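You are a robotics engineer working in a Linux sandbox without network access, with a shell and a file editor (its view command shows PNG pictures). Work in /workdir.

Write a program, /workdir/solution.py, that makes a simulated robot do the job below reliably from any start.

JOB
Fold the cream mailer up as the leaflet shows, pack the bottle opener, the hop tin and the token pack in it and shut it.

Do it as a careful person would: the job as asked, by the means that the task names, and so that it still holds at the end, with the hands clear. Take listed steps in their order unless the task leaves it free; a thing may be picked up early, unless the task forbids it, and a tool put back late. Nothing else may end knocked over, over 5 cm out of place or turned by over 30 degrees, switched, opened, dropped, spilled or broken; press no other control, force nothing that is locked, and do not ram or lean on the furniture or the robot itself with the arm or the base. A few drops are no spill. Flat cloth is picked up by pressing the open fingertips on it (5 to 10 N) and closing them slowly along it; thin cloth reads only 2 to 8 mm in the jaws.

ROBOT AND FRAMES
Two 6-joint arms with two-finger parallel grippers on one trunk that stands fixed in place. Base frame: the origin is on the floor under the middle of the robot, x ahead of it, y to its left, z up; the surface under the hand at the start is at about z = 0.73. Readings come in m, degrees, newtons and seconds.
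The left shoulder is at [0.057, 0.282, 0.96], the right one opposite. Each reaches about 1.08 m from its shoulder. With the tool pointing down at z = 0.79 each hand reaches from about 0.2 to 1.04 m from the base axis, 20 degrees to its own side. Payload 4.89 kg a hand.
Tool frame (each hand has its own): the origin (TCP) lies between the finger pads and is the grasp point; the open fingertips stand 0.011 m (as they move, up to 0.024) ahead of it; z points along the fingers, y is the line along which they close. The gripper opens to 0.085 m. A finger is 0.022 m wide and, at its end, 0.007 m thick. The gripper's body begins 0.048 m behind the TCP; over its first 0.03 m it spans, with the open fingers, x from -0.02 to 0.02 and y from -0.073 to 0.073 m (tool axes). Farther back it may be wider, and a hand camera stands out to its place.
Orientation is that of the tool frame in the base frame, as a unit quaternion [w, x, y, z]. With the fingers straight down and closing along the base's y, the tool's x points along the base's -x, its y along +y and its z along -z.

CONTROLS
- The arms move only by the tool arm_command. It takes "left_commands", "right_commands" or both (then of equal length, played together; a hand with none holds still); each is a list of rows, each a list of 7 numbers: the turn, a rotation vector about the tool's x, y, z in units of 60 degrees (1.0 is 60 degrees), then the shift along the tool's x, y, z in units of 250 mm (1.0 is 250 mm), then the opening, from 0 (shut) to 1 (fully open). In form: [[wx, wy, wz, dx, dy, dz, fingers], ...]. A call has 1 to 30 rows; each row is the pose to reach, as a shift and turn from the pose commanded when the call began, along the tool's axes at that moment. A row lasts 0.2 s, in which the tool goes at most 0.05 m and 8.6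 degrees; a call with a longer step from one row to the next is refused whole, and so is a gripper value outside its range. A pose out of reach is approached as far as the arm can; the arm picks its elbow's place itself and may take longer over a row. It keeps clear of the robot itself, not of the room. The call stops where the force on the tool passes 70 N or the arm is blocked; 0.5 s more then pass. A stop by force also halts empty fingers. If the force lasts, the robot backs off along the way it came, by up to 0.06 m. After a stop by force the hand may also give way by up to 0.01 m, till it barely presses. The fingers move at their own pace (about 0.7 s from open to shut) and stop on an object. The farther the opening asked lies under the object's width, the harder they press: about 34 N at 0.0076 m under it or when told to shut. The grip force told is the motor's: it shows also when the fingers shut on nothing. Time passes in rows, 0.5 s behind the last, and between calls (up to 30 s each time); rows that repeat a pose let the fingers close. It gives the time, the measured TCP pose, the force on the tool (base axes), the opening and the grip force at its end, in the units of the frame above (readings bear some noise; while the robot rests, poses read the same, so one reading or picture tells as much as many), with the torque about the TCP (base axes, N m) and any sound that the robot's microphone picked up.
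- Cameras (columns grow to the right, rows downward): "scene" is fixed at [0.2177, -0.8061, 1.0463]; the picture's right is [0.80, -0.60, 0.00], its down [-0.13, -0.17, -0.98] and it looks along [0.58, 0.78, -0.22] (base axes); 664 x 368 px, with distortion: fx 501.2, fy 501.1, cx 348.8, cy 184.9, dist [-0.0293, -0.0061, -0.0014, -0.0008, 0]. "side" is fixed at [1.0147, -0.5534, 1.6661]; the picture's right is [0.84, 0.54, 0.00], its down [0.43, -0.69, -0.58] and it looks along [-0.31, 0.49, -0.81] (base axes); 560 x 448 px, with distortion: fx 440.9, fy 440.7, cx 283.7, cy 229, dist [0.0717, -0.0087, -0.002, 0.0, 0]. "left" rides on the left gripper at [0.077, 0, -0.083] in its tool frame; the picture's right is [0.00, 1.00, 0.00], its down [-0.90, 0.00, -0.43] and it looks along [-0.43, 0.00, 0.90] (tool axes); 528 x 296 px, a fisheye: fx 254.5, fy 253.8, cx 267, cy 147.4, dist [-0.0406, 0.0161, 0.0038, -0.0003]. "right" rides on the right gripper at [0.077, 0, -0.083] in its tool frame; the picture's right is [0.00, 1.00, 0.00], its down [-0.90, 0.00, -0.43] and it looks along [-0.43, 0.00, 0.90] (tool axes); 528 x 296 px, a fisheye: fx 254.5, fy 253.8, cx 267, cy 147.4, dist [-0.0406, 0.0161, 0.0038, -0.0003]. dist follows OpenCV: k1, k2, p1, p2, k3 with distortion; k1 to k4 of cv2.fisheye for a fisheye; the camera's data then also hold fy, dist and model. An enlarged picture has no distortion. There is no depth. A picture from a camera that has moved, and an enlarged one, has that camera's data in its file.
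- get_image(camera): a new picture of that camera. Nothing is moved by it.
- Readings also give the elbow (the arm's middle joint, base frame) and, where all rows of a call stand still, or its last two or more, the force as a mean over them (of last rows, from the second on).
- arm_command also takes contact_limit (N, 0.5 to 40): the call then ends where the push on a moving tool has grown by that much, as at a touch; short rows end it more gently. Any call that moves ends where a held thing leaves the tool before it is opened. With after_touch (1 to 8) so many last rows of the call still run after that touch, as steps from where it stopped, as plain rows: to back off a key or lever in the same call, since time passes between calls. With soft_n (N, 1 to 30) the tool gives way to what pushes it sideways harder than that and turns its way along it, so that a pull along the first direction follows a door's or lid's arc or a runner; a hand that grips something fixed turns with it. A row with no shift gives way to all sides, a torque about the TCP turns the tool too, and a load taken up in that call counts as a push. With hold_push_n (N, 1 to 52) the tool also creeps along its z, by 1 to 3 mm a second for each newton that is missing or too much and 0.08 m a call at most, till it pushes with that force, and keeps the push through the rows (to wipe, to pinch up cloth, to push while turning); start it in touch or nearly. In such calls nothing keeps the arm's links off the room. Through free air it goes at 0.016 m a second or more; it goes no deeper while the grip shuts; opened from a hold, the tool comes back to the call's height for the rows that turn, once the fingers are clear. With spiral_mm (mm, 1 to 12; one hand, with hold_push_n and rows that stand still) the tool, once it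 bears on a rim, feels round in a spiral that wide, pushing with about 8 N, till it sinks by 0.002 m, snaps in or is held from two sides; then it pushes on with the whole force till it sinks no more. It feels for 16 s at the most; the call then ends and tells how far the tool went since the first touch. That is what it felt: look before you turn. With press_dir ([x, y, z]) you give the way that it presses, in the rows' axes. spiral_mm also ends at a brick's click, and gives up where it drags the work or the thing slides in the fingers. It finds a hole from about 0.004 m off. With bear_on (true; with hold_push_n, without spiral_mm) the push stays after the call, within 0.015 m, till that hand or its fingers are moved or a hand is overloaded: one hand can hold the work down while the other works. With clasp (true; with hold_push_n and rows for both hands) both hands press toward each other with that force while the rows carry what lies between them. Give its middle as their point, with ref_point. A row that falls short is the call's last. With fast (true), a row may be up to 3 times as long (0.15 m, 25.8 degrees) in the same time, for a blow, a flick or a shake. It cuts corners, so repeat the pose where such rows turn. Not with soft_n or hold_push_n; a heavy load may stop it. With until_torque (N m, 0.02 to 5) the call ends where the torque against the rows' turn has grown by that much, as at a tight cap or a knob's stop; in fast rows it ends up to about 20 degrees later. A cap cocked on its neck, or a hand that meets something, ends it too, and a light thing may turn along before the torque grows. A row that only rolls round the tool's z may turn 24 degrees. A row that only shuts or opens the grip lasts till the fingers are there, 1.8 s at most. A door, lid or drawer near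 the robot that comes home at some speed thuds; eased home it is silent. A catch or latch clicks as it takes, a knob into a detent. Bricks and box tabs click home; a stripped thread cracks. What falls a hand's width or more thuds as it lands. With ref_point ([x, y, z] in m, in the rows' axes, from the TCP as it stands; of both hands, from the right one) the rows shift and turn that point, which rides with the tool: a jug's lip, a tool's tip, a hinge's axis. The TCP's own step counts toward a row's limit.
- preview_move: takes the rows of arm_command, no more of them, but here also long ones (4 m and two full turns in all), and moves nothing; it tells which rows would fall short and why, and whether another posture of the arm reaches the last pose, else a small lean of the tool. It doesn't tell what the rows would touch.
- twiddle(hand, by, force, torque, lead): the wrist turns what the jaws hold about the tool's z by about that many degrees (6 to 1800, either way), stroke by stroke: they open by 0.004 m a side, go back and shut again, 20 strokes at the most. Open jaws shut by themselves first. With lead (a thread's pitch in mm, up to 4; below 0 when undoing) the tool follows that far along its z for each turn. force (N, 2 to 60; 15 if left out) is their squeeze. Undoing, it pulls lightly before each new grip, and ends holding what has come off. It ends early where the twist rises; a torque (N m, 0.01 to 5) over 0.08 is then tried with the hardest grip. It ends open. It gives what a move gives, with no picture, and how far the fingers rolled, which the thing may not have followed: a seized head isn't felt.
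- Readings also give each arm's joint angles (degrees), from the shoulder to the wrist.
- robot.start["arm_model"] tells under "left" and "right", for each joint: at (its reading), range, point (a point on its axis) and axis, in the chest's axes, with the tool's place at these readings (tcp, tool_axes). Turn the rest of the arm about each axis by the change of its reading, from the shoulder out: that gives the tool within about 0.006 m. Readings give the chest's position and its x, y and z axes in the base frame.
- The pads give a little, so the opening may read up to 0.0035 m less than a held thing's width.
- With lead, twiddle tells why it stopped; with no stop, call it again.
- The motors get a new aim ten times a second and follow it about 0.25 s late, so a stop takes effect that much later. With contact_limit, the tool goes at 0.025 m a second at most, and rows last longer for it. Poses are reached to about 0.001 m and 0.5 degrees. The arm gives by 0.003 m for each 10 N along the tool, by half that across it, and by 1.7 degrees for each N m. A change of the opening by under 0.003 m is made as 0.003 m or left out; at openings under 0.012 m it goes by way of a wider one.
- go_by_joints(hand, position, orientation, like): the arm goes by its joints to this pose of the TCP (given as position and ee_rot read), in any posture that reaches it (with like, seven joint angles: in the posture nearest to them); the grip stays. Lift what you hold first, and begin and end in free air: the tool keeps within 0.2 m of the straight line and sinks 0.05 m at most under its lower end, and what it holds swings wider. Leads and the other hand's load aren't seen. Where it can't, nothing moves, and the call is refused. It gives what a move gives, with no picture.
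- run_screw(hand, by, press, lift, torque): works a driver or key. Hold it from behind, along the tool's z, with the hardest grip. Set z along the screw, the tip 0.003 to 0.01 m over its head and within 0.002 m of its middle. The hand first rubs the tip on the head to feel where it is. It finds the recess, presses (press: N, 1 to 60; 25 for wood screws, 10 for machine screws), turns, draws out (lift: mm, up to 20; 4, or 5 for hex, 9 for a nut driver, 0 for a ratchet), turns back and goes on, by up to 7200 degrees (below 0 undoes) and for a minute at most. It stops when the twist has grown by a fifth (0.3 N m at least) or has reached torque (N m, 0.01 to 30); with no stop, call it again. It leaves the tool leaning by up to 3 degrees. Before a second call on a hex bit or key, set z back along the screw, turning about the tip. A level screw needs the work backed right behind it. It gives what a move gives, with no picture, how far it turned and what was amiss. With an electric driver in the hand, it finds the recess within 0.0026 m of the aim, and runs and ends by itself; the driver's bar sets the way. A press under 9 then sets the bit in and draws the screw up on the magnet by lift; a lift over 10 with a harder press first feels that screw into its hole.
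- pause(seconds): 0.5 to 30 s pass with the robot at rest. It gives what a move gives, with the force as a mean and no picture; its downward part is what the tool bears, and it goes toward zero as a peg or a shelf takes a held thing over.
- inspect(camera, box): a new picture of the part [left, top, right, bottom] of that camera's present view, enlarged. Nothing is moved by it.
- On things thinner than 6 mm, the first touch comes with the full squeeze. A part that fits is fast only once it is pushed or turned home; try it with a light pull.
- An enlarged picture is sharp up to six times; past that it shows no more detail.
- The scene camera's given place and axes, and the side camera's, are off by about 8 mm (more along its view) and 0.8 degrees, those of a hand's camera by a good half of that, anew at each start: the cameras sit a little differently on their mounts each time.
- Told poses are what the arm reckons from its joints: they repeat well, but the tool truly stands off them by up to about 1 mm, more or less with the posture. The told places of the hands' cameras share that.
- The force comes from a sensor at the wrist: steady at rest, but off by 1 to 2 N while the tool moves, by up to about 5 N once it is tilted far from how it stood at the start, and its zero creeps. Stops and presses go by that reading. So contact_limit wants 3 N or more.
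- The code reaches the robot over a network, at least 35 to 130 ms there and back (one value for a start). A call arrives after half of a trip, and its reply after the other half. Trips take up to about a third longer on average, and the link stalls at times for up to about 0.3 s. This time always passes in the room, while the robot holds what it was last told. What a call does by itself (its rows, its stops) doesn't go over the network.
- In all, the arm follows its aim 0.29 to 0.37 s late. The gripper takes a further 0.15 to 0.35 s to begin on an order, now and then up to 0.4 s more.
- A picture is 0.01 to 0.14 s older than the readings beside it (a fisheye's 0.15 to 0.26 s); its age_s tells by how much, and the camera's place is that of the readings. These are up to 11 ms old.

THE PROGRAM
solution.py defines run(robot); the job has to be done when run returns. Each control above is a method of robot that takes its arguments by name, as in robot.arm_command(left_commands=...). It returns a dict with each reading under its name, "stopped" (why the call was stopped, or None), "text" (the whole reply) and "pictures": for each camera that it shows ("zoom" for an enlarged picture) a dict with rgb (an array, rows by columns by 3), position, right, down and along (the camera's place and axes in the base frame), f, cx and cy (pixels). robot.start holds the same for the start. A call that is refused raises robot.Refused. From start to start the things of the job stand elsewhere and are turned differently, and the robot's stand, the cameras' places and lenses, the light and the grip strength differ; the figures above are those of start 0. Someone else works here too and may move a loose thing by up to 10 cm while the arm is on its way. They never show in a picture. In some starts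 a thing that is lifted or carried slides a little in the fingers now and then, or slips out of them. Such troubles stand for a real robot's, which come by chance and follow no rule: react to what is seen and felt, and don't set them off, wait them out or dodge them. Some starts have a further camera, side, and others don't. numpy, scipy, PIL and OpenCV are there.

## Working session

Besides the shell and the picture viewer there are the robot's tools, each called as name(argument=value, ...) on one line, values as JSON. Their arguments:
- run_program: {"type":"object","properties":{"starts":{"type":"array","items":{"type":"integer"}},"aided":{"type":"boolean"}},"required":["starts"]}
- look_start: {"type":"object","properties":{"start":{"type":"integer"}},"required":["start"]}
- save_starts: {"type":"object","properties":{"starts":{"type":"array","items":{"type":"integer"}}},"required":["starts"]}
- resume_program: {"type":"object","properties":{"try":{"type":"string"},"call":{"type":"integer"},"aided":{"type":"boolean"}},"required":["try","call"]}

Start 0 reads:
clock: 0.0
left_position: [0.6133, 0.2719, 1.0461]
left_ee_rot: [0.0, 0.0, 1.0, 0.0]
left_contact_force: [0.0, 0.0, 0.0]
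left_moment: [0.0, 0.0, 0.0]
left_opening: 0.0853
left_grasp_force: 0.1
left_joint angles: [1.4, 10.2, 0.0, 93.1, 103.3, 90.0, 1.4]
left_elbow: [0.135, 0.4109, 1.378]
right_position: [0.6747, -0.3454, 1.0647]
right_ee_rot: [0.0, 0.001, 1.0, 0.0]
right_contact_force: [0.0, 0.0, 0.0]
right_moment: [0.0, 0.0, 0.0]
right_opening: 0.0853
right_grasp_force: 0.0
right_joint angles: [-5.5, 16.1, 0.0, 83.0, 99.0, 90.0, -5.5]
right_elbow: [0.177, -0.424, 1.3681]
chest position: [-0.0002, -0.0001, 0.9599]
chest axes: [[1.0, -0.0004, 0.0], [0.0004, 1.0, 0.0], [0.0, 0.0, 1.0]]
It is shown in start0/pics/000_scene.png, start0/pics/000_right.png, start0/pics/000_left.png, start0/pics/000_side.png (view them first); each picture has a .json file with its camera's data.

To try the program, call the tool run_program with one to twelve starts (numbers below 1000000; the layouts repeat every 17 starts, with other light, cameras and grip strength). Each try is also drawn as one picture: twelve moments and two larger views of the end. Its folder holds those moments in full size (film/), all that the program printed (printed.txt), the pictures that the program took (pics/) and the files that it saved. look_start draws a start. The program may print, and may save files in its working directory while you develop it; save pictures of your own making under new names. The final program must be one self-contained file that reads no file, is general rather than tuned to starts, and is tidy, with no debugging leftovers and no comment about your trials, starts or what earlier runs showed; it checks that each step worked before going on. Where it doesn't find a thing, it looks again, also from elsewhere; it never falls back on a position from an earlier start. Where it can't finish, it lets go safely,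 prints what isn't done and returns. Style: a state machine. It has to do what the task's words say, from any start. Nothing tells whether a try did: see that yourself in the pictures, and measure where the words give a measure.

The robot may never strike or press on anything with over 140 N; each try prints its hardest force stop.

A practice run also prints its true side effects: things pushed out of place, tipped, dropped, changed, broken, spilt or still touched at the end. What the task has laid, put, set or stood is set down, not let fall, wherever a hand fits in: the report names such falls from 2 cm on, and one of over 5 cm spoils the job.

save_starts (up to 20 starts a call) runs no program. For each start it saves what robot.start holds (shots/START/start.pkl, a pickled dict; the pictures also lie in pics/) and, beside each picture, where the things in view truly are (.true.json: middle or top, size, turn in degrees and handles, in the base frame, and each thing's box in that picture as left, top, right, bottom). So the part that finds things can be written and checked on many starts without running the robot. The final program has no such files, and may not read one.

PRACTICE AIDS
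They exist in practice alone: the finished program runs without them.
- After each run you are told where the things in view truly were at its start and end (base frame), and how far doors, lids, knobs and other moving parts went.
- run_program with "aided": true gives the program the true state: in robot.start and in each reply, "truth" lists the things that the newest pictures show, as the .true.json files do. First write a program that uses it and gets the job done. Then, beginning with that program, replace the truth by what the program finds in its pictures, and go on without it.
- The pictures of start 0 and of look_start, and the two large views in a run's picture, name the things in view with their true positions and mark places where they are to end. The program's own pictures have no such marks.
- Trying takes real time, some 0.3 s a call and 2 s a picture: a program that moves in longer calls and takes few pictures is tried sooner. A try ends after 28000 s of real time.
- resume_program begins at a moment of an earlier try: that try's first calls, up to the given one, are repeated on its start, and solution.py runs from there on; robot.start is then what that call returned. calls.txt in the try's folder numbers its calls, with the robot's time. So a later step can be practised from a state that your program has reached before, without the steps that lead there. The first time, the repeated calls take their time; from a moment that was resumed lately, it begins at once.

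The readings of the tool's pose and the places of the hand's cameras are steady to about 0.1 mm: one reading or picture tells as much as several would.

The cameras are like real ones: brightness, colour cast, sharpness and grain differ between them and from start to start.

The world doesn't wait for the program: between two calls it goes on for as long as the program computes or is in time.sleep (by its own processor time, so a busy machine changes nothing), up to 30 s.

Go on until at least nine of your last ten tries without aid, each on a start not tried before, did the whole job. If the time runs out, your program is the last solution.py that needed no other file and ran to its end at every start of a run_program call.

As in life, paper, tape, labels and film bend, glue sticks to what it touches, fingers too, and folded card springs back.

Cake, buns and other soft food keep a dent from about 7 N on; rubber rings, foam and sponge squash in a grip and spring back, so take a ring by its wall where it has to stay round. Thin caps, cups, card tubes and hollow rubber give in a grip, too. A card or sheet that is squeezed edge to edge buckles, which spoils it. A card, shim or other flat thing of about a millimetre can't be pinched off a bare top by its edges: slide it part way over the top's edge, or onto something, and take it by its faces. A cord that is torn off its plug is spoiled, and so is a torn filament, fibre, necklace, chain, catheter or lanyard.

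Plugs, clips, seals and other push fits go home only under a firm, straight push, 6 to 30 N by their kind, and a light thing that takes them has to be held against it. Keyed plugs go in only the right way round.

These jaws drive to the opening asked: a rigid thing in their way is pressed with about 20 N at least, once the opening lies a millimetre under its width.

```bash
cd /workdir; ls -laR . | head -50; cat start0/pics/*.json; nproc; free -g; python3 -V; pip list 2>/dev/null
```

```text
.:
total 16
drwxr-xr-x  4 agent agent 4096 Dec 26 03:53 .
drwxr-xr-x 22 root  root  4096 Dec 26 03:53 ..
drwxr-xr-x  2 agent agent 4096 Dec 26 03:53 pics
drwxr-xr-x  3 agent agent 4096 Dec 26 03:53 start0

./pics:
total 8
drwxr-xr-x 2 agent agent 4096 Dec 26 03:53 .
drwxr-xr-x 4 agent agent 4096 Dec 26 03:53 ..

./start0:
total 12
drwxr-xr-x 3 agent agent 4096 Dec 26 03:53 .
drwxr-xr-x 4 agent agent 4096 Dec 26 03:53 ..
drwxr-xr-x 2 agent agent 4096 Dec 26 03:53 pics

./start0/pics:
total 1188
drwxr-xr-x 2 agent agent   4096 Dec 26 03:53 .
drwxr-xr-x 3 agent agent   4096 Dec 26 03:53 ..
-rw-r--r-- 1 agent agent    272 Jan  1  1970 000_left.json
-rw-r--r-- 1 agent agent 214779 Jan  1  1970 000_left.png
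-rw-r--r-- 1 agent agent    275 Jan  1  1970 000_right.json
-rw-r--r-- 1 agent agent 250126 Jan  1  1970 000_right.png
-rw-r--r-- 1 agent agent    277 Jan  1  1970 000_scene.json
-rw-r--r-- 1 agent agent 340463 Jan  1  1970 000_scene.png
-rw-r--r-- 1 agent agent    272 Jan  1  1970 000_side.json
-rw-r--r-- 1 agent agent 375238 Jan  1  1970 000_side.png
{"position": [0.5375, 0.272, 1.1285], "right": [0.0012, 1.0, -0.0004], "down": [0.9033, -0.0009, 0.4288], "along": [0.4288, -0.001, -0.9033], "f": 254.5, "cx": 267.0, "cy": 147.4, "fy": 253.8, "dist": [-0.0406, 0.0161, 0.0038, -0.0003], "model": "fisheye", "age_s": 0.175}{"position": [0.5983, -0.3459, 1.1471], "right": [0.0023, 1.0, -0.0002], "down": [0.9035, -0.0019, 0.4284], "along": [0.4284, -0.0012, -0.9035], "f": 254.5, "cx": 267.0, "cy": 147.4, "fy": 253.8, "dist": [-0.0406, 0.0161, 0.0038, -0.0003], "model": "fisheye", "age_s": 0.198}{"position": [0.2177, -0.8061, 1.0463], "right": [0.8019, -0.5975, 0.0], "down": [-0.13, -0.1745, -0.976], "along": [0.5832, 0.7827, -0.2176], "f": 501.2, "cx": 348.8, "cy": 184.9, "fy": 501.1, "dist": [-0.0293, -0.0061, -0.0014, -0.0008, 0], "model": "radial", "age_s": 0.035}{"position": [1.0147, -0.5534, 1.6661], "right": [0.8447, 0.5352, 0.0], "down": [0.4349, -0.6863, -0.583], "along": [-0.3121, 0.4925, -0.8124], "f": 440.9, "cx": 283.7, "cy": 229.0, "fy": 440.7, "dist": [0.0717, -0.0087, -0.002, 0.0, 0], "model": "radial", "age_s": 0.027}2
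               total        used        free      shared  buff/cache   available
Mem:               3           0           3           0           0           3
Swap:              0           0           0
Python 3.13.15
```

View /workdir/start0/pics/000_scene.png

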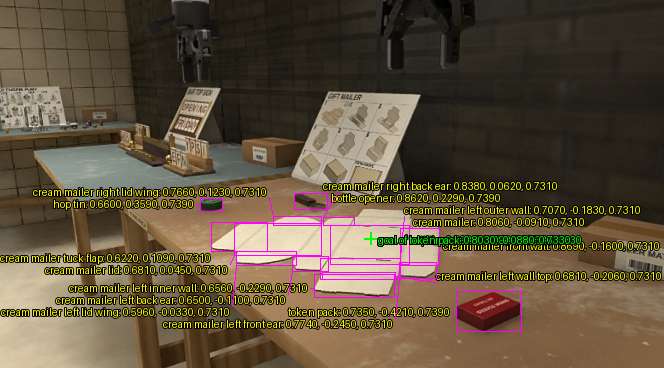

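View /workdir/start0/pics/000_side.png

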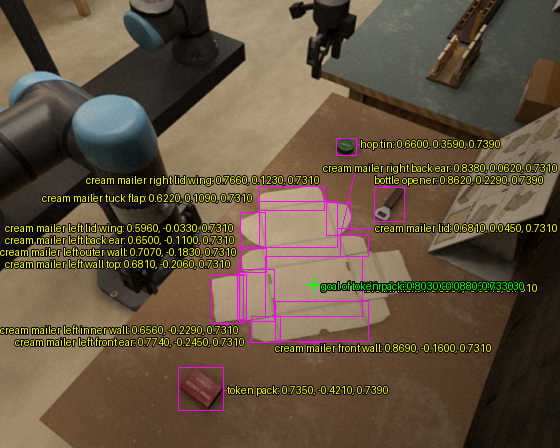

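View /workdir/start0/pics/000_left.png

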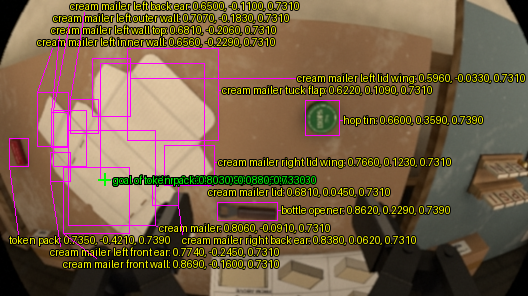

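View /workdir/start0/pics/000_right.png

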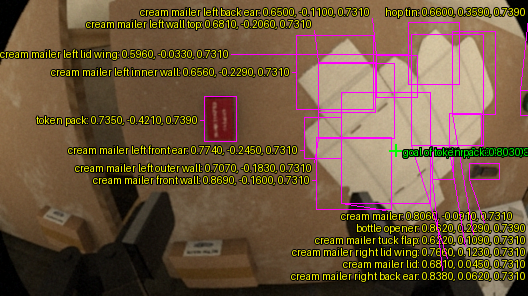

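save_starts(starts=[0,1,2,3,4,5,6,7,8,9,10,11,12,13,14,15,16])

```text
shots/0: start.pkl, pics/000_scene.true.json, pics/000_right.true.json, pics/000_left.true.json, pics/000_side.true.json
shots/1: start.pkl, pics/000_scene.true.json, pics/000_right.true.json, pics/000_left.true.json, pics/000_side.true.json
shots/2: start.pkl, pics/000_scene.true.json, pics/000_right.true.json, pics/000_left.true.json, pics/000_side.true.json
shots/3: start.pkl, pics/000_scene.true.json, pics/000_right.true.json, pics/000_left.true.json, pics/000_side.true.json
shots/4: start.pkl, pics/000_scene.true.json, pics/000_right.true.json, pics/000_left.true.json, pics/000_side.true.json
shots/5: start.pkl, pics/000_scene.true.json, pics/000_right.true.json, pics/000_left.true.json, pics/000_side.true.json
shots/6: start.pkl, pics/000_scene.true.json, pics/000_right.true.json, pics/000_left.true.json, pics/000_side.true.json
shots/7: start.pkl, pics/000_scene.true.json, pics/000_right.true.json, pics/000_left.true.json, pics/000_side.true.json
shots/8: start.pkl, pics/000_scene.true.json, pics/000_right.true.json, pics/000_left.true.json, pics/000_side.true.json
shots/9: start.pkl, pics/000_scene.true.json, pics/000_right.true.json, pics/000_left.true.json, pics/000_side.true.json
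shots/10: start.pkl, pics/000_scene.true.json, pics/000_right.true.json, pics/000_left.true.json, pics/000_side.true.json
shots/11: start.pkl, pics/000_scene.true.json, pics/000_right.true.json, pics/000_left.true.json, pics/000_side.true.json
shots/12: start.pkl, pics/000_scene.true.json, pics/000_right.true.json, pics/000_left.true.json, pics/000_side.true.json
shots/13: start.pkl, pics/000_scene.true.json, pics/000_right.true.json, pics/000_left.true.json, pics/000_side.true.json
shots/14: start.pkl, pics/000_scene.true.json, pics/000_right.true.json, pics/000_left.true.json, pics/000_side.true.json
shots/15: start.pkl, pics/000_scene.true.json, pics/000_right.true.json, pics/000_left.true.json, pics/000_side.true.json
shots/16: start.pkl, pics/000_scene.true.json, pics/000_right.true.json, pics/000_left.true.json, pics/000_side.true.json
```

```bash
cd /workdir; ls shots/0 shots/0/pics pics | head -40; cat shots/0/pics/000_side.true.json; echo; python3 -c "
import pickle
d=pickle.load(open('shots/0/start.pkl','rb'))
for k,v in d.items():
    if k=='pictures':
        for c,p in v.items(): print(c,{a:(b if a!='rgb' else b.shape) for a,b in p.items()})
    else: print(k,':',v)
"; python3 -c "
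import numpy, scipy, cv2, PIL
print(numpy.__version__, scipy.__version__, cv2.__version__, PIL.__version__)
try:
    import mujoco; print(mujoco.__version__)
except Exception as e: print(e)
try:
    import matplotlib; print(matplotlib.__version__)
except Exception as e: print(e)
"
```

```text
pics:

shots/0:
pics
start.pkl

shots/0/pics:
000_left.json
000_left.png
000_left.true.json
000_right.json
000_right.png
000_right.true.json
000_scene.json
000_scene.png
000_scene.true.json
000_side.json
000_side.png
000_side.true.json
{"time_s": 0.0, "things": [{"name": "cream mailer", "centre": [0.806, -0.091, 0.731], "size": [0.206, 0.123, 0.003], "yaw": 43.0, "tilt": 0, "foot_top_z": [0.73, 0.733], "box": [265, 256, 362, 316]}, {"name": "bottle opener", "centre": [0.862, 0.229, 0.739], "size": [0.12, 0.038, 0.018], "yaw": -94.0, "tilt": 0, "foot_top_z": [0.73, 0.748], "box": [374, 187, 404, 221]}, {"name": "cream mailer inside", "top": [0.803, -0.088, 0.733], "size": [0.162, 0.096], "yaw": 43.0}, {"name": "hop tin", "centre": [0.66, 0.359, 0.739], "size": [0.054, 0.054, 0.019], "yaw": -175.0, "tilt": 0, "foot_top_z": [0.73, 0.749], "box": [336, 138, 356, 155]}, {"name": "token pack", "centre": [0.735, -0.421, 0.739], "size": [0.075, 0.046, 0.018], "yaw": 179.0, "tilt": 0, "foot_top_z": [0.73, 0.748], "box": [178, 367, 223, 410]}, {"name": "cream mailer left inner wall", "centre": [0.656, -0.229, 0.731], "handles": [[0.639, -0.245, 0.731]], "moves": "turns", "axis": [-0.68, 0.74, 0.0], "pivot": [0.678, -0.208, 0.731], "now": 0.0, "shut_open": [90.0, 0.0], "box": [211, 275, 243, 323]}, {"name": "cream mailer tuck flap", "centre": [0.622, 0.109, 0.731], "handles": [[0.608, 0.124, 0.731]], "moves": "turns", "axis": [0.74, 0.68, 0.0], "pivot": [0.641, 0.088, 0.731], "now": -0.0, "shut_open":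 [90.0, 0.0], "box": [259, 186, 324, 210]}, {"name": "cream mailer left wall top", "centre": [0.681, -0.206, 0.731], "moves": "turns", "axis": [-0.68, 0.74, 0.0], "pivot": [0.684, -0.204, 0.731], "now": 0.0, "shut_open": [90.0, 0.0], "box": [237, 274, 246, 319]}, {"name": "cream mailer left front ear", "centre": [0.774, -0.245, 0.731], "handles": [[0.755, -0.257, 0.731]], "moves": "turns", "axis": [-0.68, 0.74, 0.0], "pivot": [0.796, -0.228, 0.731], "now": -0.0, "shut_open": [90.0, 0.0], "box": [251, 316, 280, 342]}, {"name": "cream mailer left outer wall", "centre": [0.707, -0.183, 0.731], "moves": "turns", "axis": [-0.68, 0.74, 0.0], "pivot": [0.73, -0.161, 0.731], "now": 0.0, "shut_open": [90.0, 0.0], "box": [239, 269, 274, 321]}, {"name": "cream mailer right lid wing", "centre": [0.766, 0.123, 0.731], "handles": [[0.773, 0.148, 0.731]], "moves": "turns", "axis": [0.68, -0.74, 0.0], "pivot": [0.75, 0.106, 0.731], "now": 0.0, "shut_open": [90.0, 0.0], "box": [326, 202, 351, 235]}, {"name": "cream mailer lid", "centre": [0.681, 0.045, 0.731], "moves": "turns", "axis": [0.74, 0.68, 0.0], "pivot": [0.722, 0.0, 0.731], "now": -0.0, "shut_open": [90.0, 0.0], "box": [259, 201, 337, 247]}, {"name": "cream mailer left back ear", "centre": [0.65, -0.11, 0.731], "handles": [[0.637, -0.128, 0.731]], "moves": "turns", "axis": [-0.68, 0.74, 0.0], "pivot": [0.669, -0.09, 0.731], "now": 0.0, "shut_open": [90.0, 0.0], "box": [241, 248, 266, 272]}, {"name": "cream mailer front wall", "centre": [0.869, -0.16, 0.731], "moves": "turns", "axis": [-0.74, -0.68, 0.0], "pivot": [0.848, -0.137, 0.731], "now": 0.0, "shut_open": [90.0, 0.0], "box": [275, 301, 368, 341]}, {"name": "cream mailer left lid wing", "centre": [0.596, -0.033, 0.731], "handles": [[0.57, -0.039, 0.731]], "moves": "turns",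 "axis": [-0.68, 0.74, 0.0], "pivot": [0.615, -0.019, 0.731], "now": 0.0, "shut_open": [90.0, 0.0], "box": [240, 212, 265, 247]}, {"name": "cream mailer right back ear", "centre": [0.838, 0.062, 0.731], "handles": [[0.857, 0.074, 0.731]], "moves": "turns", "axis": [0.68, -0.74, 0.0], "pivot": [0.816, 0.045, 0.731], "now": 0.0, "shut_open": [90.0, 0.0], "box": [340, 235, 368, 256]}]}
stopped : None
text : clock: 0.0
left_position: [0.6133, 0.2719, 1.0461]
left_ee_rot: [0.0, 0.0, 1.0, 0.0]
left_contact_force: [0.0, 0.0, 0.0]
left_moment: [0.0, 0.0, 0.0]
left_opening: 0.0853
left_grasp_force: 0.1
left_joint angles: [1.4, 10.2, 0.0, 93.1, 103.3, 90.0, 1.4]
left_elbow: [0.135, 0.4109, 1.378]
right_position: [0.6747, -0.3454, 1.0647]
right_ee_rot: [0.0, 0.001, 1.0, 0.0]
right_contact_force: [0.0, 0.0, 0.0]
right_moment: [0.0, 0.0, 0.0]
right_opening: 0.0853
right_grasp_force: 0.0
right_joint angles: [-5.5, 16.1, 0.0, 83.0, 99.0, 90.0, -5.5]
right_elbow: [0.177, -0.424, 1.3681]
chest position: [-0.0002, -0.0001, 0.9599]
chest axes: [[1.0, -0.0004, 0.0], [0.0004, 1.0, 0.0], [0.0, 0.0, 1.0]]
clock : 0.0
left_position : [0.6133, 0.2719, 1.0461]
left_ee_rot : [0.0, 0.0, 1.0, 0.0]
left_contact_force : [0.0, 0.0, 0.0]
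left_moment : [0.0, 0.0, 0.0]
left_opening : 0.0853
left_grasp_force : 0.1
left_joint angles : [1.4, 10.2, 0.0, 93.1, 103.3, 90.0, 1.4]
left_elbow : [0.135, 0.4109, 1.378]
right_position : [0.6747, -0.3454, 1.0647]
right_ee_rot : [0.0, 0.001, 1.0, 0.0]
right_contact_force : [0.0, 0.0, 0.0]
right_moment : [0.0, 0.0, 0.0]
right_opening : 0.0853
right_grasp_force : 0.0
right_joint angles : [-5.5, 16.1, 0.0, 83.0, 99.0, 90.0, -5.5]
right_elbow : [0.177, -0.424, 1.3681]
chest position : [-0.0002, -0.0001, 0.9599]
chest axes : [[1.0, -0.0004, 0.0], [0.0004, 1.0, 0.0], [0.0, 0.0, 1.0]]
scene {'position': array([ 0.2177, -0.8061,  1.0463]), 'right': array([ 0.8019, -0.5975,  0.    ]), 'down': array([-0.13  , -0.1745, -0.976 ]), 'along': array([ 0.5832,  0.7827, -0.2176]), 'f': 501.2, 'cx': 348.8, 'cy': 184.9, 'fy': 501.1, 'dist': array([-0.0293, -0.0061, -0.0014, -0.0008,  0.    ]), 'model': 'radial', 'age_s': 0.035, 'rgb': (368, 664, 3)}
right {'position': array([ 0.5983, -0.3459,  1.1471]), 'right': array([ 2.3e-03,  1.0e+00, -2.0e-04]), 'down': array([ 0.9035, -0.0019,  0.4284]), 'along': array([ 0.4284, -0.0012, -0.9035]), 'f': 254.5, 'cx': 267.0, 'cy': 147.4, 'fy': 253.8, 'dist': array([-0.0406,  0.0161,  0.0038, -0.0003]), 'model': 'fisheye', 'age_s': 0.198, 'rgb': (296, 528, 3)}
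left {'position': array([0.5375, 0.272 , 1.1285]), 'right': array([ 1.2e-03,  1.0e+00, -4.0e-04]), 'down': array([ 9.033e-01, -9.000e-04,  4.288e-01]), 'along': array([ 0.4288, -0.001 , -0.9033]), 'f': 254.5, 'cx': 267.0, 'cy': 147.4, 'fy': 253.8, 'dist': array([-0.0406,  0.0161,  0.0038, -0.0003]), 'model': 'fisheye', 'age_s': 0.175, 'rgb': (296, 528, 3)}
side {'position': array([ 1.0147, -0.5534,  1.6661]), 'right': array([0.8447, 0.5352, 0.    ]), 'down': array([ 0.4349, -0.6863, -0.583 ]), 'along': array([-0.3121,  0.4925, -0.8124]), 'f': 440.9, 'cx': 283.7, 'cy': 229.0, 'fy': 440.7, 'dist': array([ 0.0717, -0.0087, -0.002 ,  0.    ,  0.    ]), 'model': 'radial', 'age_s': 0.027, 'rgb': (448, 560, 3)}
arm_model : {'left': {'at': [1.42, 10.18, 0.0, 93.12, 103.3, 89.99, 1.43], 'range': [[-170.0, 170.0], [-95.0, 112.0], [0.0, 0.0], [2.0, 164.0], [-66.0, 273.0], [-170.0, 170.0], [-175.0, 175.0]], 'point': [[0.06, 0.42, 0.0], [0.0566, 0.282, 0.0], [0.0566, 0.282, 0.0], [0.1349, 0.4111, 0.4183], [0.5163, 0.4017, 0.3282], [0.5131, 0.2747, 0.3282], [0.6131, 0.2722, 0.2282]], 'axis': [[0.0, 0.0, -1.0], [0.0248, 0.9997, 0.0], [0.0, 0.0, 0.0], [0.0248, 0.9997, 0.0], [-0.0248, -0.9997, 0.0], [0.9997, -0.0248, 0.0001], [-0.0001, 0.0002, 1.0]], 'slides': [False, False, False, False, False, False, False], 'tcp': [0.6131, 0.2722, 0.0861], 'tool_axes': [[-1.0, -0.0001, -0.0001], [-0.0001, 1.0, -0.0002], [0.0001, -0.0002, -1.0]]}, 'right': {'at': [-5.55, 16.05, 0.0, 82.98, 99.03, 90.0, -5.49], 'range': [[-170.0, 170.0], [-95.0, 112.0], [0.0, 0.0], [2.0, 164.0], [-66.0, 273.0], [-170.0, 170.0], [-175.0, 175.0]], 'point': [[0.06, -0.42, 0.0], [0.0733, -0.2826, 0.0], [0.0733, -0.2826, 0.0], [0.1776, -0.4244, 0.4084], [0.563, -0.4618, 0.3469], [0.5752, -0.3354, 0.3469], [0.6748, -0.3451, 0.2469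]], 'axis': [[0.0, 0.0, 1.0], [0.0967, 0.9953, 0.0], [0.0, 0.0, 0.0], [0.0967, 0.9953, 0.0], [-0.0967, -0.9953, 0.0], [-0.9953, 0.0967, 0.0001], [-0.0001, 0.0, -1.0]], 'slides': [False, False, False, False, False, False, False], 'tcp': [0.6747, -0.3451, 0.1048], 'tool_axes': [[-1.0, 0.0011, 0.0001], [0.0011, 1.0, 0.0], [-0.0001, 0.0, -1.0]]}}
2.3.5 1.16.1 4.12.0 12.3.0
3.10.0
No module named 'matplotlib'
```

```bash
cd /workdir; cat > summ.py <<'E'
import json,glob,pickle,numpy as np
from PIL import Image
for s in range(17):
    T={}
    for f in glob.glob(f'shots/{s}/pics/*.true.json'):
        for t in json.load(open(f))['things']: T[t['name']]=t
    d=pickle.load(open(f'shots/{s}/start.pkl','rb'))
    print(s,list(d['pictures']), d['left_position'],d['right_position'],d['chest position'])
    for n,t in T.items():
        if 'moves' not in t: print('   ',n,t.get('centre',t.get('top')),t['size'],t['yaw'])
ims=[Image.open(f'shots/{s}/pics/000_scene.png') for s in range(17)]
W=Image.new('RGB',(664*3,368*6))
for i,m in enumerate(ims): W.paste(m,((i%3)*664,(i//3)*368))
W.save('m_scene.png')
E
python3 summ.py
```

```text
0 ['scene', 'right', 'left', 'side'] [0.6133, 0.2719, 1.0461] [0.6747, -0.3454, 1.0647] [-0.0002, -0.0001, 0.9599]
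    cream mailer [0.806, -0.091, 0.731] [0.206, 0.123, 0.003] 43.0
    bottle opener [0.862, 0.229, 0.739] [0.12, 0.038, 0.018] -94.0
    cream mailer inside [0.803, -0.088, 0.733] [0.162, 0.096] 43.0
    hop tin [0.66, 0.359, 0.739] [0.054, 0.054, 0.019] -175.0
    token pack [0.735, -0.421, 0.739] [0.075, 0.046, 0.018] 179.0
1 ['scene', 'right', 'left', 'side'] [0.6568, 0.3936, 1.039] [0.556, -0.0705, 1.0698] [0.0, -0.0, 0.9598]
    cream mailer [0.666, 0.11, 0.731] [0.206, 0.123, 0.003] -88.0
    bottle opener [0.716, 0.437, 0.739] [0.12, 0.038, 0.018] 91.0
    cream mailer inside [0.67, 0.11, 0.733] [0.162, 0.096] -88.0
    hop tin [0.805, 0.394, 0.739] [0.054, 0.054, 0.019] -58.0
    token pack [0.705, -0.196, 0.739] [0.075, 0.046, 0.018] -145.0
2 ['scene', 'right', 'left', 'side'] [0.5818, 0.4972, 1.0385] [0.5596, -0.0333, 0.9967] [-0.0, -0.0, 0.9598]
    cream mailer [0.74, 0.153, 0.731] [0.206, 0.123, 0.003] 64.0
    bottle opener [0.649, 0.463, 0.739] [0.12, 0.038, 0.018] -67.0
    cream mailer inside [0.736, 0.155, 0.733] [0.162, 0.096] 64.0
    hop tin [0.837, 0.443, 0.739] [0.054, 0.054, 0.019] -170.0
    token pack [0.97, -0.198, 0.739] [0.075, 0.046, 0.018] -109.0
3 ['scene', 'right', 'left', 'side'] [0.6206, 0.472, 1.0353] [0.6015, -0.094, 0.9862] [-0.0002, 0.0, 0.9602]
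    cream mailer [0.56, -0.003, 0.731] [0.206, 0.123, 0.003] 42.0
    bottle opener [0.562, 0.434, 0.739] [0.12, 0.038, 0.018] -75.0
    cream mailer inside [0.557, 0.0, 0.733] [0.162, 0.096] 42.0
    hop tin [0.674, 0.498, 0.739] [0.054, 0.054, 0.019] 59.0
    token pack [0.629, -0.288, 0.739] [0.075, 0.046, 0.018] -67.0
4 ['scene', 'right', 'left', 'side'] [0.517, 0.3992, 1.0616] [0.5605, -0.0076, 1.0065] [-0.0001, 0.0001, 0.9601]
    cream mailer [0.79, 0.267, 0.731] [0.206, 0.123, 0.003] 152.0
    bottle opener [0.807, 0.57, 0.739] [0.12, 0.038, 0.018] -4.0
    cream mailer inside [0.788, 0.263, 0.733] [0.162, 0.096] 152.0
    hop tin [0.845, 0.477, 0.739] [0.054, 0.054, 0.019] 173.0
    token pack [0.887, -0.203, 0.739] [0.075, 0.046, 0.018] 37.0
5 ['scene', 'right', 'left', 'side'] [0.5122, 0.3098, 1.0294] [0.598, -0.2046, 1.0377] [-0.0001, 0.0, 0.9601]
    cream mailer [0.607, -0.006, 0.731] [0.206, 0.123, 0.003] -107.0
    bottle opener [0.546, 0.314, 0.739] [0.12, 0.038, 0.018] -37.0
    cream mailer inside [0.611, -0.007, 0.733] [0.162, 0.096] -107.0
    hop tin [0.664, 0.386, 0.739] [0.054, 0.054, 0.019] 82.0
    token pack [0.641, -0.401, 0.739] [0.075, 0.046, 0.018] -175.0
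6 ['scene', 'right', 'left', 'side'] [0.6892, 0.3305, 1.0486] [0.6821, -0.2116, 0.9709] [-0.0001, -0.0001, 0.9601]
    cream mailer [0.656, -0.008, 0.731] [0.206, 0.123, 0.003] -102.0
    bottle opener [0.634, 0.326, 0.739] [0.12, 0.038, 0.018] -9.0
    cream mailer inside [0.66, -0.009, 0.733] [0.162, 0.096] -102.0
    hop tin [0.783, 0.359, 0.739] [0.054, 0.054, 0.019] -113.0
    token pack [0.737, -0.275, 0.739] [0.075, 0.046, 0.018] -65.0
    leaflet [0.95, 0.337, 0.863] [0.42, 0.193, 0.265] -92.0
7 ['scene', 'right', 'left', 'side'] [0.6854, 0.3767, 1.0334] [0.5484, -0.1147, 1.0544] [0.0001, -0.0001, 0.9599]
    cream mailer [0.687, 0.038, 0.731] [0.206, 0.123, 0.003] -134.0
    bottle opener [0.69, 0.38, 0.739] [0.12, 0.038, 0.018] 91.0
    cream mailer inside [0.69, 0.035, 0.733] [0.162, 0.096] -134.0
    hop tin [0.808, 0.316, 0.739] [0.054, 0.054, 0.019] -44.0
    token pack [0.67, -0.349, 0.739] [0.075, 0.046, 0.018] -160.0
    leaflet [0.997, 0.369, 0.863] [0.42, 0.193, 0.265] -83.0
8 ['scene', 'right', 'left', 'side'] [0.5903, 0.2609, 1.0666] [0.5147, -0.2224, 1.0644] [-0.0001, 0.0001, 0.9601]
    cream mailer [0.601, -0.026, 0.731] [0.206, 0.123, 0.003] 60.0
    bottle opener [0.572, 0.263, 0.739] [0.12, 0.038, 0.018] -106.0
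    cream mailer inside [0.597, -0.024, 0.733] [0.162, 0.096] 60.0
    hop tin [0.681, 0.285, 0.739] [0.054, 0.054, 0.019] -61.0
    token pack [0.482, -0.484, 0.739] [0.075, 0.046, 0.018] -88.0
9 ['scene', 'right', 'left', 'side'] [0.6854, 0.3445, 1.008] [0.5192, -0.21, 1.0184] [0.0001, -0.0, 0.96]
    cream mailer [0.646, -0.054, 0.731] [0.206, 0.123, 0.003] 3.0
    bottle opener [0.512, 0.429, 0.739] [0.12, 0.038, 0.018] -170.0
    cream mailer inside [0.646, -0.05, 0.733] [0.162, 0.096] 3.0
    hop tin [0.666, 0.356, 0.739] [0.054, 0.054, 0.019] -137.0
    token pack [0.504, -0.274, 0.739] [0.075, 0.046, 0.018] 120.0
    leaflet [0.857, 0.316, 0.863] [0.42, 0.193, 0.265] -83.0
10 ['scene', 'right', 'left', 'side'] [0.5806, 0.25, 1.0611] [0.6127, -0.1504, 1.0523] [-0.0001, 0.0, 0.9599]
    cream mailer [0.541, 0.013, 0.731] [0.206, 0.123, 0.003] -143.0
    bottle opener [0.64, 0.315, 0.739] [0.12, 0.038, 0.018] 101.0
    cream mailer inside [0.544, 0.01, 0.733] [0.162, 0.096] -143.0
    hop tin [0.412, 0.289, 0.739] [0.054, 0.054, 0.019] 101.0
    token pack [0.595, -0.328, 0.739] [0.075, 0.046, 0.018] 28.0
11 ['scene', 'right', 'left', 'side'] [0.5457, 0.1285, 1.0252] [0.5553, -0.2857, 1.0059] [-0.0, -0.0002, 0.96]
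    cream mailer [0.746, -0.174, 0.731] [0.206, 0.123, 0.003] 16.0
    bottle opener [0.715, 0.293, 0.739] [0.12, 0.038, 0.018] 65.0
    cream mailer inside [0.745, -0.17, 0.733] [0.162, 0.096] 16.0
    hop tin [0.54, 0.29, 0.739] [0.054, 0.054, 0.019] 137.0
    token pack [0.814, -0.467, 0.739] [0.075, 0.046, 0.018] -158.0
12 ['scene', 'right', 'left', 'side'] [0.6287, 0.1909, 1.0431] [0.547, -0.2438, 1.0222] [-0.0001, -0.0, 0.9599]
    cream mailer [0.582, -0.063, 0.731] [0.206, 0.123, 0.003] 134.0
    bottle opener [0.621, 0.235, 0.739] [0.12, 0.038, 0.018] 9.0
    cream mailer inside [0.579, -0.066, 0.733] [0.162, 0.096] 134.0
    hop tin [0.436, 0.278, 0.739] [0.054, 0.054, 0.019] 13.0
    token pack [0.678, -0.348, 0.739] [0.075, 0.046, 0.018] -145.0
13 ['scene', 'right', 'left', 'side'] [0.646, 0.3129, 0.9886] [0.57, -0.264, 1.034] [0.0, -0.0, 0.9601]
    cream mailer [0.636, -0.07, 0.731] [0.206, 0.123, 0.003] -73.0
    bottle opener [0.554, 0.347, 0.739] [0.12, 0.038, 0.018] 25.0
    cream mailer inside [0.64, -0.069, 0.733] [0.162, 0.096] -73.0
    hop tin [0.781, 0.19, 0.739] [0.054, 0.054, 0.019] -6.0
    token pack [0.689, -0.385, 0.739] [0.075, 0.046, 0.018] -135.0
14 ['scene', 'right', 'left', 'side'] [0.7279, 0.3007, 0.9843] [0.5103, -0.2316, 1.0563] [0.0001, 0.0, 0.9601]
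    cream mailer [0.745, 0.015, 0.731] [0.206, 0.123, 0.003] -128.0
    bottle opener [0.691, 0.363, 0.739] [0.12, 0.038, 0.018] 135.0
    cream mailer inside [0.748, 0.013, 0.733] [0.162, 0.096] -128.0
    hop tin [0.604, 0.194, 0.739] [0.054, 0.054, 0.019] -126.0
    token pack [0.815, -0.507, 0.739] [0.075, 0.046, 0.018] -147.0
    leaflet [1.091, 0.29, 0.863] [0.42, 0.193, 0.265] -94.0
15 ['scene', 'right', 'left', 'side'] [0.6671, 0.3531, 0.9887] [0.7251, -0.3225, 1.0004] [-0.0001, -0.0001, 0.9601]
    cream mailer [0.585, -0.022, 0.731] [0.206, 0.123, 0.003] -99.0
    bottle opener [0.768, 0.25, 0.739] [0.12, 0.038, 0.018] 153.0
    cream mailer inside [0.589, -0.023, 0.733] [0.162, 0.096] -99.0
    hop tin [0.787, 0.351, 0.739] [0.054, 0.054, 0.019] -169.0
    token pack [0.737, -0.346, 0.739] [0.075, 0.046, 0.018] 63.0
    leaflet [0.988, 0.235, 0.863] [0.42, 0.193, 0.265] -78.0
16 ['scene', 'right', 'left', 'side'] [0.635, 0.339, 0.9955] [0.5549, -0.0787, 1.0374] [0.0, -0.0001, 0.96]
    cream mailer [0.673, 0.059, 0.731] [0.206, 0.123, 0.003] -61.0
    bottle opener [0.698, 0.429, 0.739] [0.12, 0.038, 0.018] -13.0
    cream mailer inside [0.677, 0.061, 0.733] [0.162, 0.096] -61.0
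    hop tin [0.848, 0.42, 0.739] [0.054, 0.054, 0.019] -122.0
    token pack [0.704, -0.313, 0.739] [0.075, 0.046, 0.018] 86.0
```

View /workdir/m_scene.png

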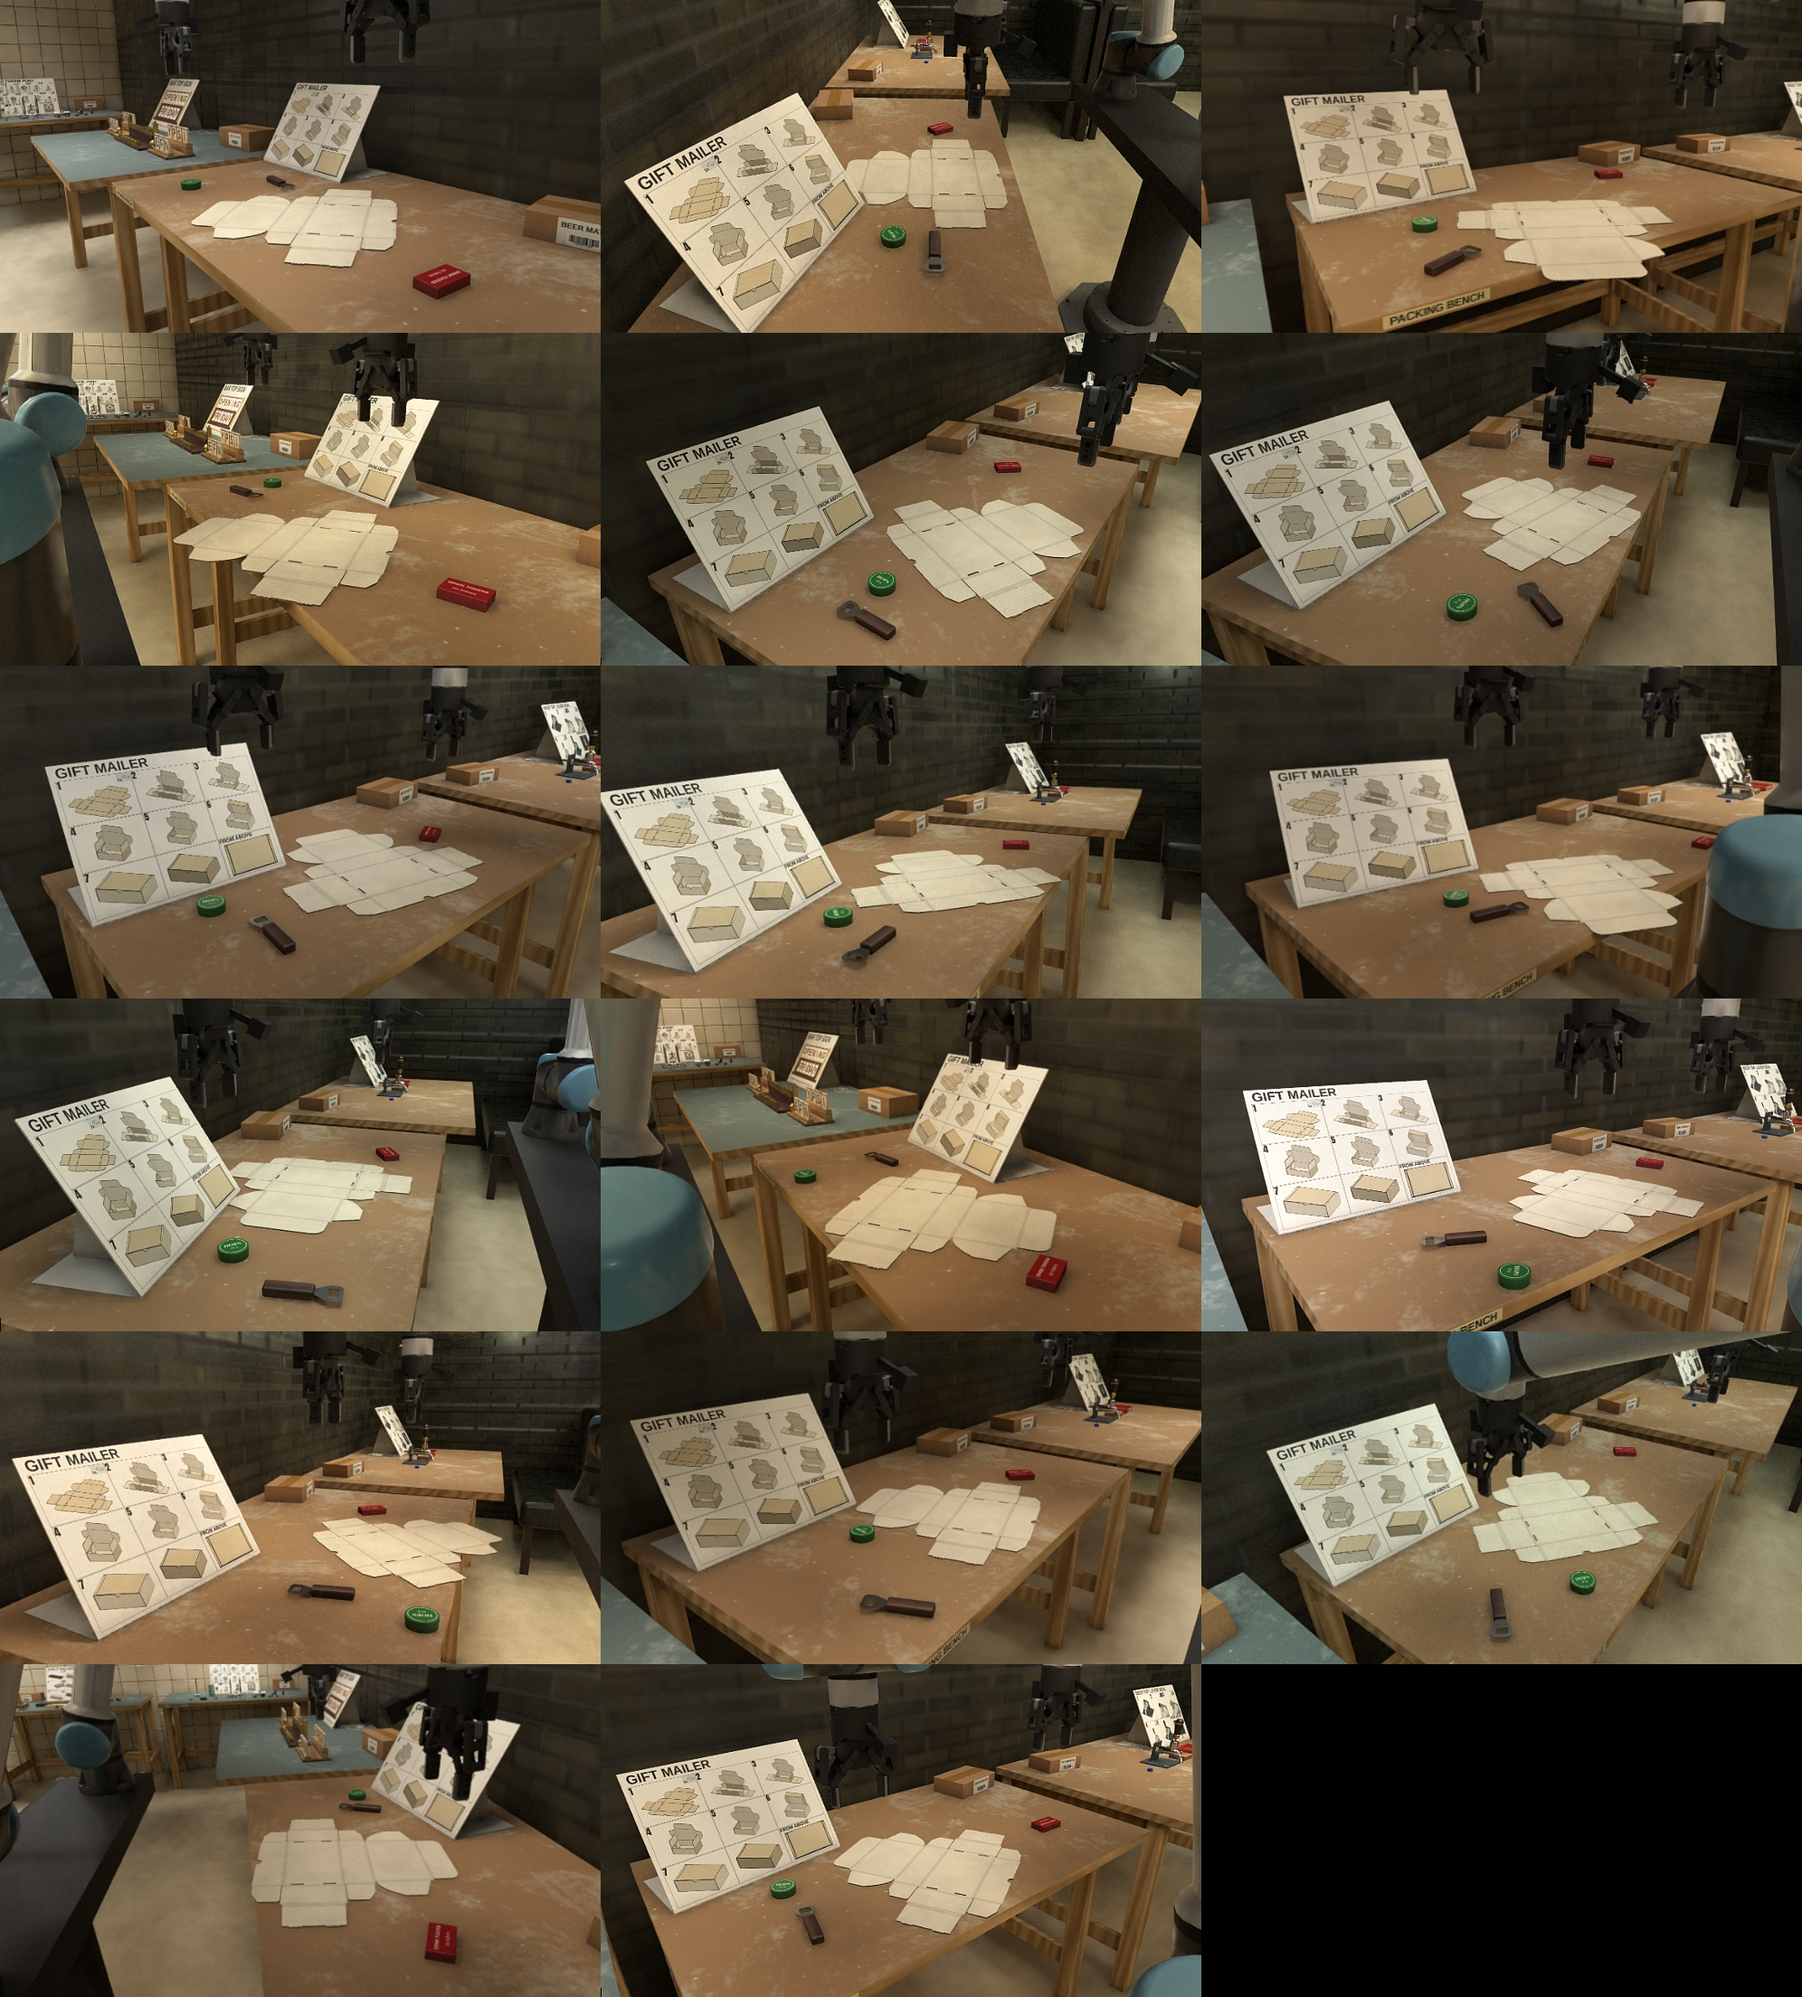

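```bash
cd /workdir; cat > solution.py <<'E'
import numpy as np, json
from PIL import Image
def run(robot):
    for t in robot.start.get('truth',[]): print(t)
    for name,box in [('a',[70,90,290,215]),('b',[70,170,300,300]),('c',[80,100,190,170]),('d',[160,95,270,165]),('e',[80,150,190,220]),('f',[170,145,280,215]),('g',[90,200,200,280]),('h',[180,190,300,260])]:
        r=robot.inspect(camera='scene',box=box)
        p=r['pictures']['zoom']
        print(name,p['rgb'].shape,{k:v for k,v in p.items() if k!='rgb'})
    print(r['text'])
E
```

```text
(no output)
```

run_program(starts=[11], aided=true)

```text
start 11: the program ran to its end; ended at 1 s after 8 calls; force stops 0; side effects: none; picture: runs/002_start11/film.png
truly, at the start (base frame, m): cream mailer middle [0.746, -0.174, 0.731], turned 16.0 degrees; bottle opener middle [0.715, 0.293, 0.739], turned 65.0 degrees; cream mailer inside top [0.745, -0.17, 0.733], turned 16.0 degrees; hop tin middle [0.54, 0.29, 0.739], turned 137.0 degrees; token pack middle [0.814, -0.467, 0.739], turned -158.0 degrees; cream mailer left inner wall middle [0.55, -0.232, 0.731], turned to 0.0 degrees (shut 90.0, open 0.0); cream mailer left wall top middle [0.583, -0.222, 0.731], turned to 0.0 degrees (shut 90.0, open 0.0); cream mailer left front ear middle [0.65, -0.298, 0.731], turned to -0.0 degrees (shut 90.0, open 0.0); cream mailer left outer wall middle [0.617, -0.212, 0.731], turned to 0.0 degrees (shut 90.0, open 0.0); cream mailer tuck flap middle [0.669, 0.087, 0.731], turned to -0.0 degrees (shut 90.0, open 0.0); cream mailer left back ear middle [0.598, -0.122, 0.731], turned to 0.0 degrees (shut 90.0, open 0.0); cream mailer left lid wing middle [0.583, -0.029, 0.731], turned to 0.0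 degrees (shut 90.0, open 0.0); cream mailer front wall middle [0.772, -0.263, 0.731], turned to 0.0 degrees (shut 90.0, open 0.0); cream mailer lid middle [0.694, 0.003, 0.731], turned to -0.0 degrees (shut 90.0, open 0.0); cream mailer back wall middle [0.72, -0.084, 0.731], turned to -0.0 degrees (shut 90.0, open 0.0); cream mailer right lid wing middle [0.804, 0.037, 0.731], turned to 0.0 degrees (shut 90.0, open 0.0)
truly, at the end (base frame, m): cream mailer middle [0.746, -0.174, 0.731], turned 16.0 degrees; bottle opener middle [0.715, 0.293, 0.739], turned 65.0 degrees; cream mailer inside top [0.745, -0.17, 0.733], turned 16.0 degrees; hop tin middle [0.54, 0.29, 0.739], turned 137.0 degrees; token pack middle [0.814, -0.467, 0.739], turned -158.0 degrees; cream mailer left inner wall middle [0.55, -0.232, 0.731], turned to 0.0 degrees (shut 90.0, open 0.0); cream mailer left wall top middle [0.583, -0.222, 0.731], turned to 0.0 degrees (shut 90.0, open 0.0); cream mailer left front ear middle [0.65, -0.298, 0.731], turned to -0.0 degrees (shut 90.0, open 0.0); cream mailer left outer wall middle [0.617, -0.212, 0.731], turned to 0.0 degrees (shut 90.0, open 0.0); cream mailer tuck flap middle [0.669, 0.087, 0.731], turned to -0.0 degrees (shut 90.0, open 0.0); cream mailer left back ear middle [0.598, -0.122, 0.731], turned to 0.0 degrees (shut 90.0, open 0.0); cream mailer left lid wing middle [0.583, -0.029, 0.731], turned to 0.0 degrees (shut 90.0, open 0.0); cream mailer front wall middle [0.772, -0.263, 0.731], turned to 0.0 degrees (shut 90.0, open 0.0); cream mailer lid middle [0.694, 0.003, 0.731], turned to -0.0 degrees (shut 90.0, open 0.0); cream mailer back wall middle [0.72, -0.084, 0.731], turned to -0.0 degrees (shut 90.0, open 0.0); cream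 mailer right lid wing middle [0.804, 0.037, 0.731], turned to 0.0 degrees (shut 90.0, open 0.0)
truly, parts that move: cream mailer left inner wall turns from 90 (shut) to 0 (open) degrees: 0 at the start, 0 to 0 on the way, 0 at the end; cream mailer left wall top turns from 90 (shut) to 0 (open) degrees: 0 at the start, 0 to 0 on the way, 0 at the end; cream mailer left front ear turns from 90 (shut) to 0 (open) degrees: -0 at the start, -0 to -0 on the way, -0 at the end; cream mailer left outer wall turns from 90 (shut) to 0 (open) degrees: 0 at the start, 0 to 0 on the way, 0 at the end; cream mailer tuck flap turns from 90 (shut) to 0 (open) degrees: -0 at the start, -0 to -0 on the way, -0 at the end; cream mailer left back ear turns from 90 (shut) to 0 (open) degrees: 0 at the start, 0 to 0 on the way, 0 at the end; cream mailer left lid wing turns from 90 (shut) to 0 (open) degrees: 0 at the start, 0 to 0 on the way, 0 at the end; cream mailer front wall turns from 90 (shut) to 0 (open) degrees: 0 at the start, 0 to 0 on the way, 0 at the end
 -0.0, 'shut_open': [90.0, 0.0]}
{'name': 'cream mailer back wall', 'centre': [0.72, -0.084, 0.731], 'moves': 'turns', 'axis': [0.96, 0.28, 0.0], 'pivot': [0.729, -0.115, 0.731], 'now': -0.0, 'shut_open': [90.0, 0.0]}
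{'name': 'cream mailer right lid wing', 'centre': [0.804, 0.037, 0.731], 'handles': [[0.822, 0.055, 0.731]], 'moves': 'turns', 'axis': [0.28, -0.96, 0.0], 'pivot': [0.783, 0.028, 0.731], 'now': 0.0, 'shut_open': [90.0, 0.0]}
a (370, 664, 3) {'position': array([0.03  , 0.7098, 1.0995]), 'right': array([-0.6427, -0.7661,  0.    ]), 'down': array([-0.2117,  0.1776, -0.9611]), 'along': array([ 0.7362, -0.6177, -0.2763]), 'f': 1471.1, 'cx': 831.1, 'cy': 280.4, 'age_s': 0.094}
b (370, 664, 3) {'position': array([0.03  , 0.7098, 1.0995]), 'right': array([-0.6427, -0.7661,  0.    ]), 'down': array([-0.2117,  0.1776, -0.9611]), 'along': array([ 0.7362, -0.6177, -0.2763]), 'f': 1409.8, 'cx': 796.9, 'cy': 41.9, 'age_s': 0.064}
c (370, 664, 3) {'position': array([0.03  , 0.7098, 1.0995]), 'right': array([-0.6427, -0.7661,  0.    ]), 'down': array([-0.2117,  0.1776, -0.9611]), 'along': array([ 0.7362, -0.6177, -0.2763]), 'f': 2628.1, 'cx': 1459.7, 'cy': 447.9, 'age_s': 0.097}
d (370, 664, 3) {'position': array([0.03  , 0.7098, 1.0995]), 'right': array([-0.6427, -0.7661,  0.    ]), 'down': array([-0.2117,  0.1776, -0.9611]), 'along': array([ 0.7362, -0.6177, -0.2763]), 'f': 2640.8, 'cx': 1038.8, 'cy': 475.0, 'age_s': 0.053}
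e (370, 664, 3) {'position': array([0.03  , 0.7098, 1.0995]), 'right': array([-0.6427, -0.7661,  0.    ]), 'down': array([-0.2117,  0.1776, -0.9611]), 'along': array([ 0.7362, -0.6177, -0.2763]), 'f': 2628.1, 'cx': 1459.7, 'cy': 183.2, 'age_s': 0.086}
f (370, 664, 3) {'position': array([0.03  , 0.7098, 1.0995]), 'right': array([-0.6427, -0.7661,  0.    ]), 'down': array([-0.2117,  0.1776, -0.9611]), 'along': array([ 0.7362, -0.6177, -0.2763]), 'f': 2640.8, 'cx': 985.8, 'cy': 210.4, 'age_s': 0.119}
g (370, 664, 3) {'position': array([0.03  , 0.7098, 1.0995]), 'right': array([-0.6427, -0.7661,  0.    ]), 'down': array([-0.2117,  0.1776, -0.9611]), 'along': array([ 0.7362, -0.6177, -0.2763]), 'f': 2289.1, 'cx': 1268.8, 'cy': -69.4, 'age_s': 0.075}
h (370, 664, 3) {'position': array([0.03  , 0.7098, 1.0995]), 'right': array([-0.6427, -0.7661,  0.    ]), 'down': array([-0.2117,  0.1776, -0.9611]), 'along': array([ 0.7362, -0.6177, -0.2763]), 'f': 2637.6, 'cx': 906.1, 'cy': -27.2, 'age_s': 0.109}
5.26 times; it has an f, cx and cy of its own
```

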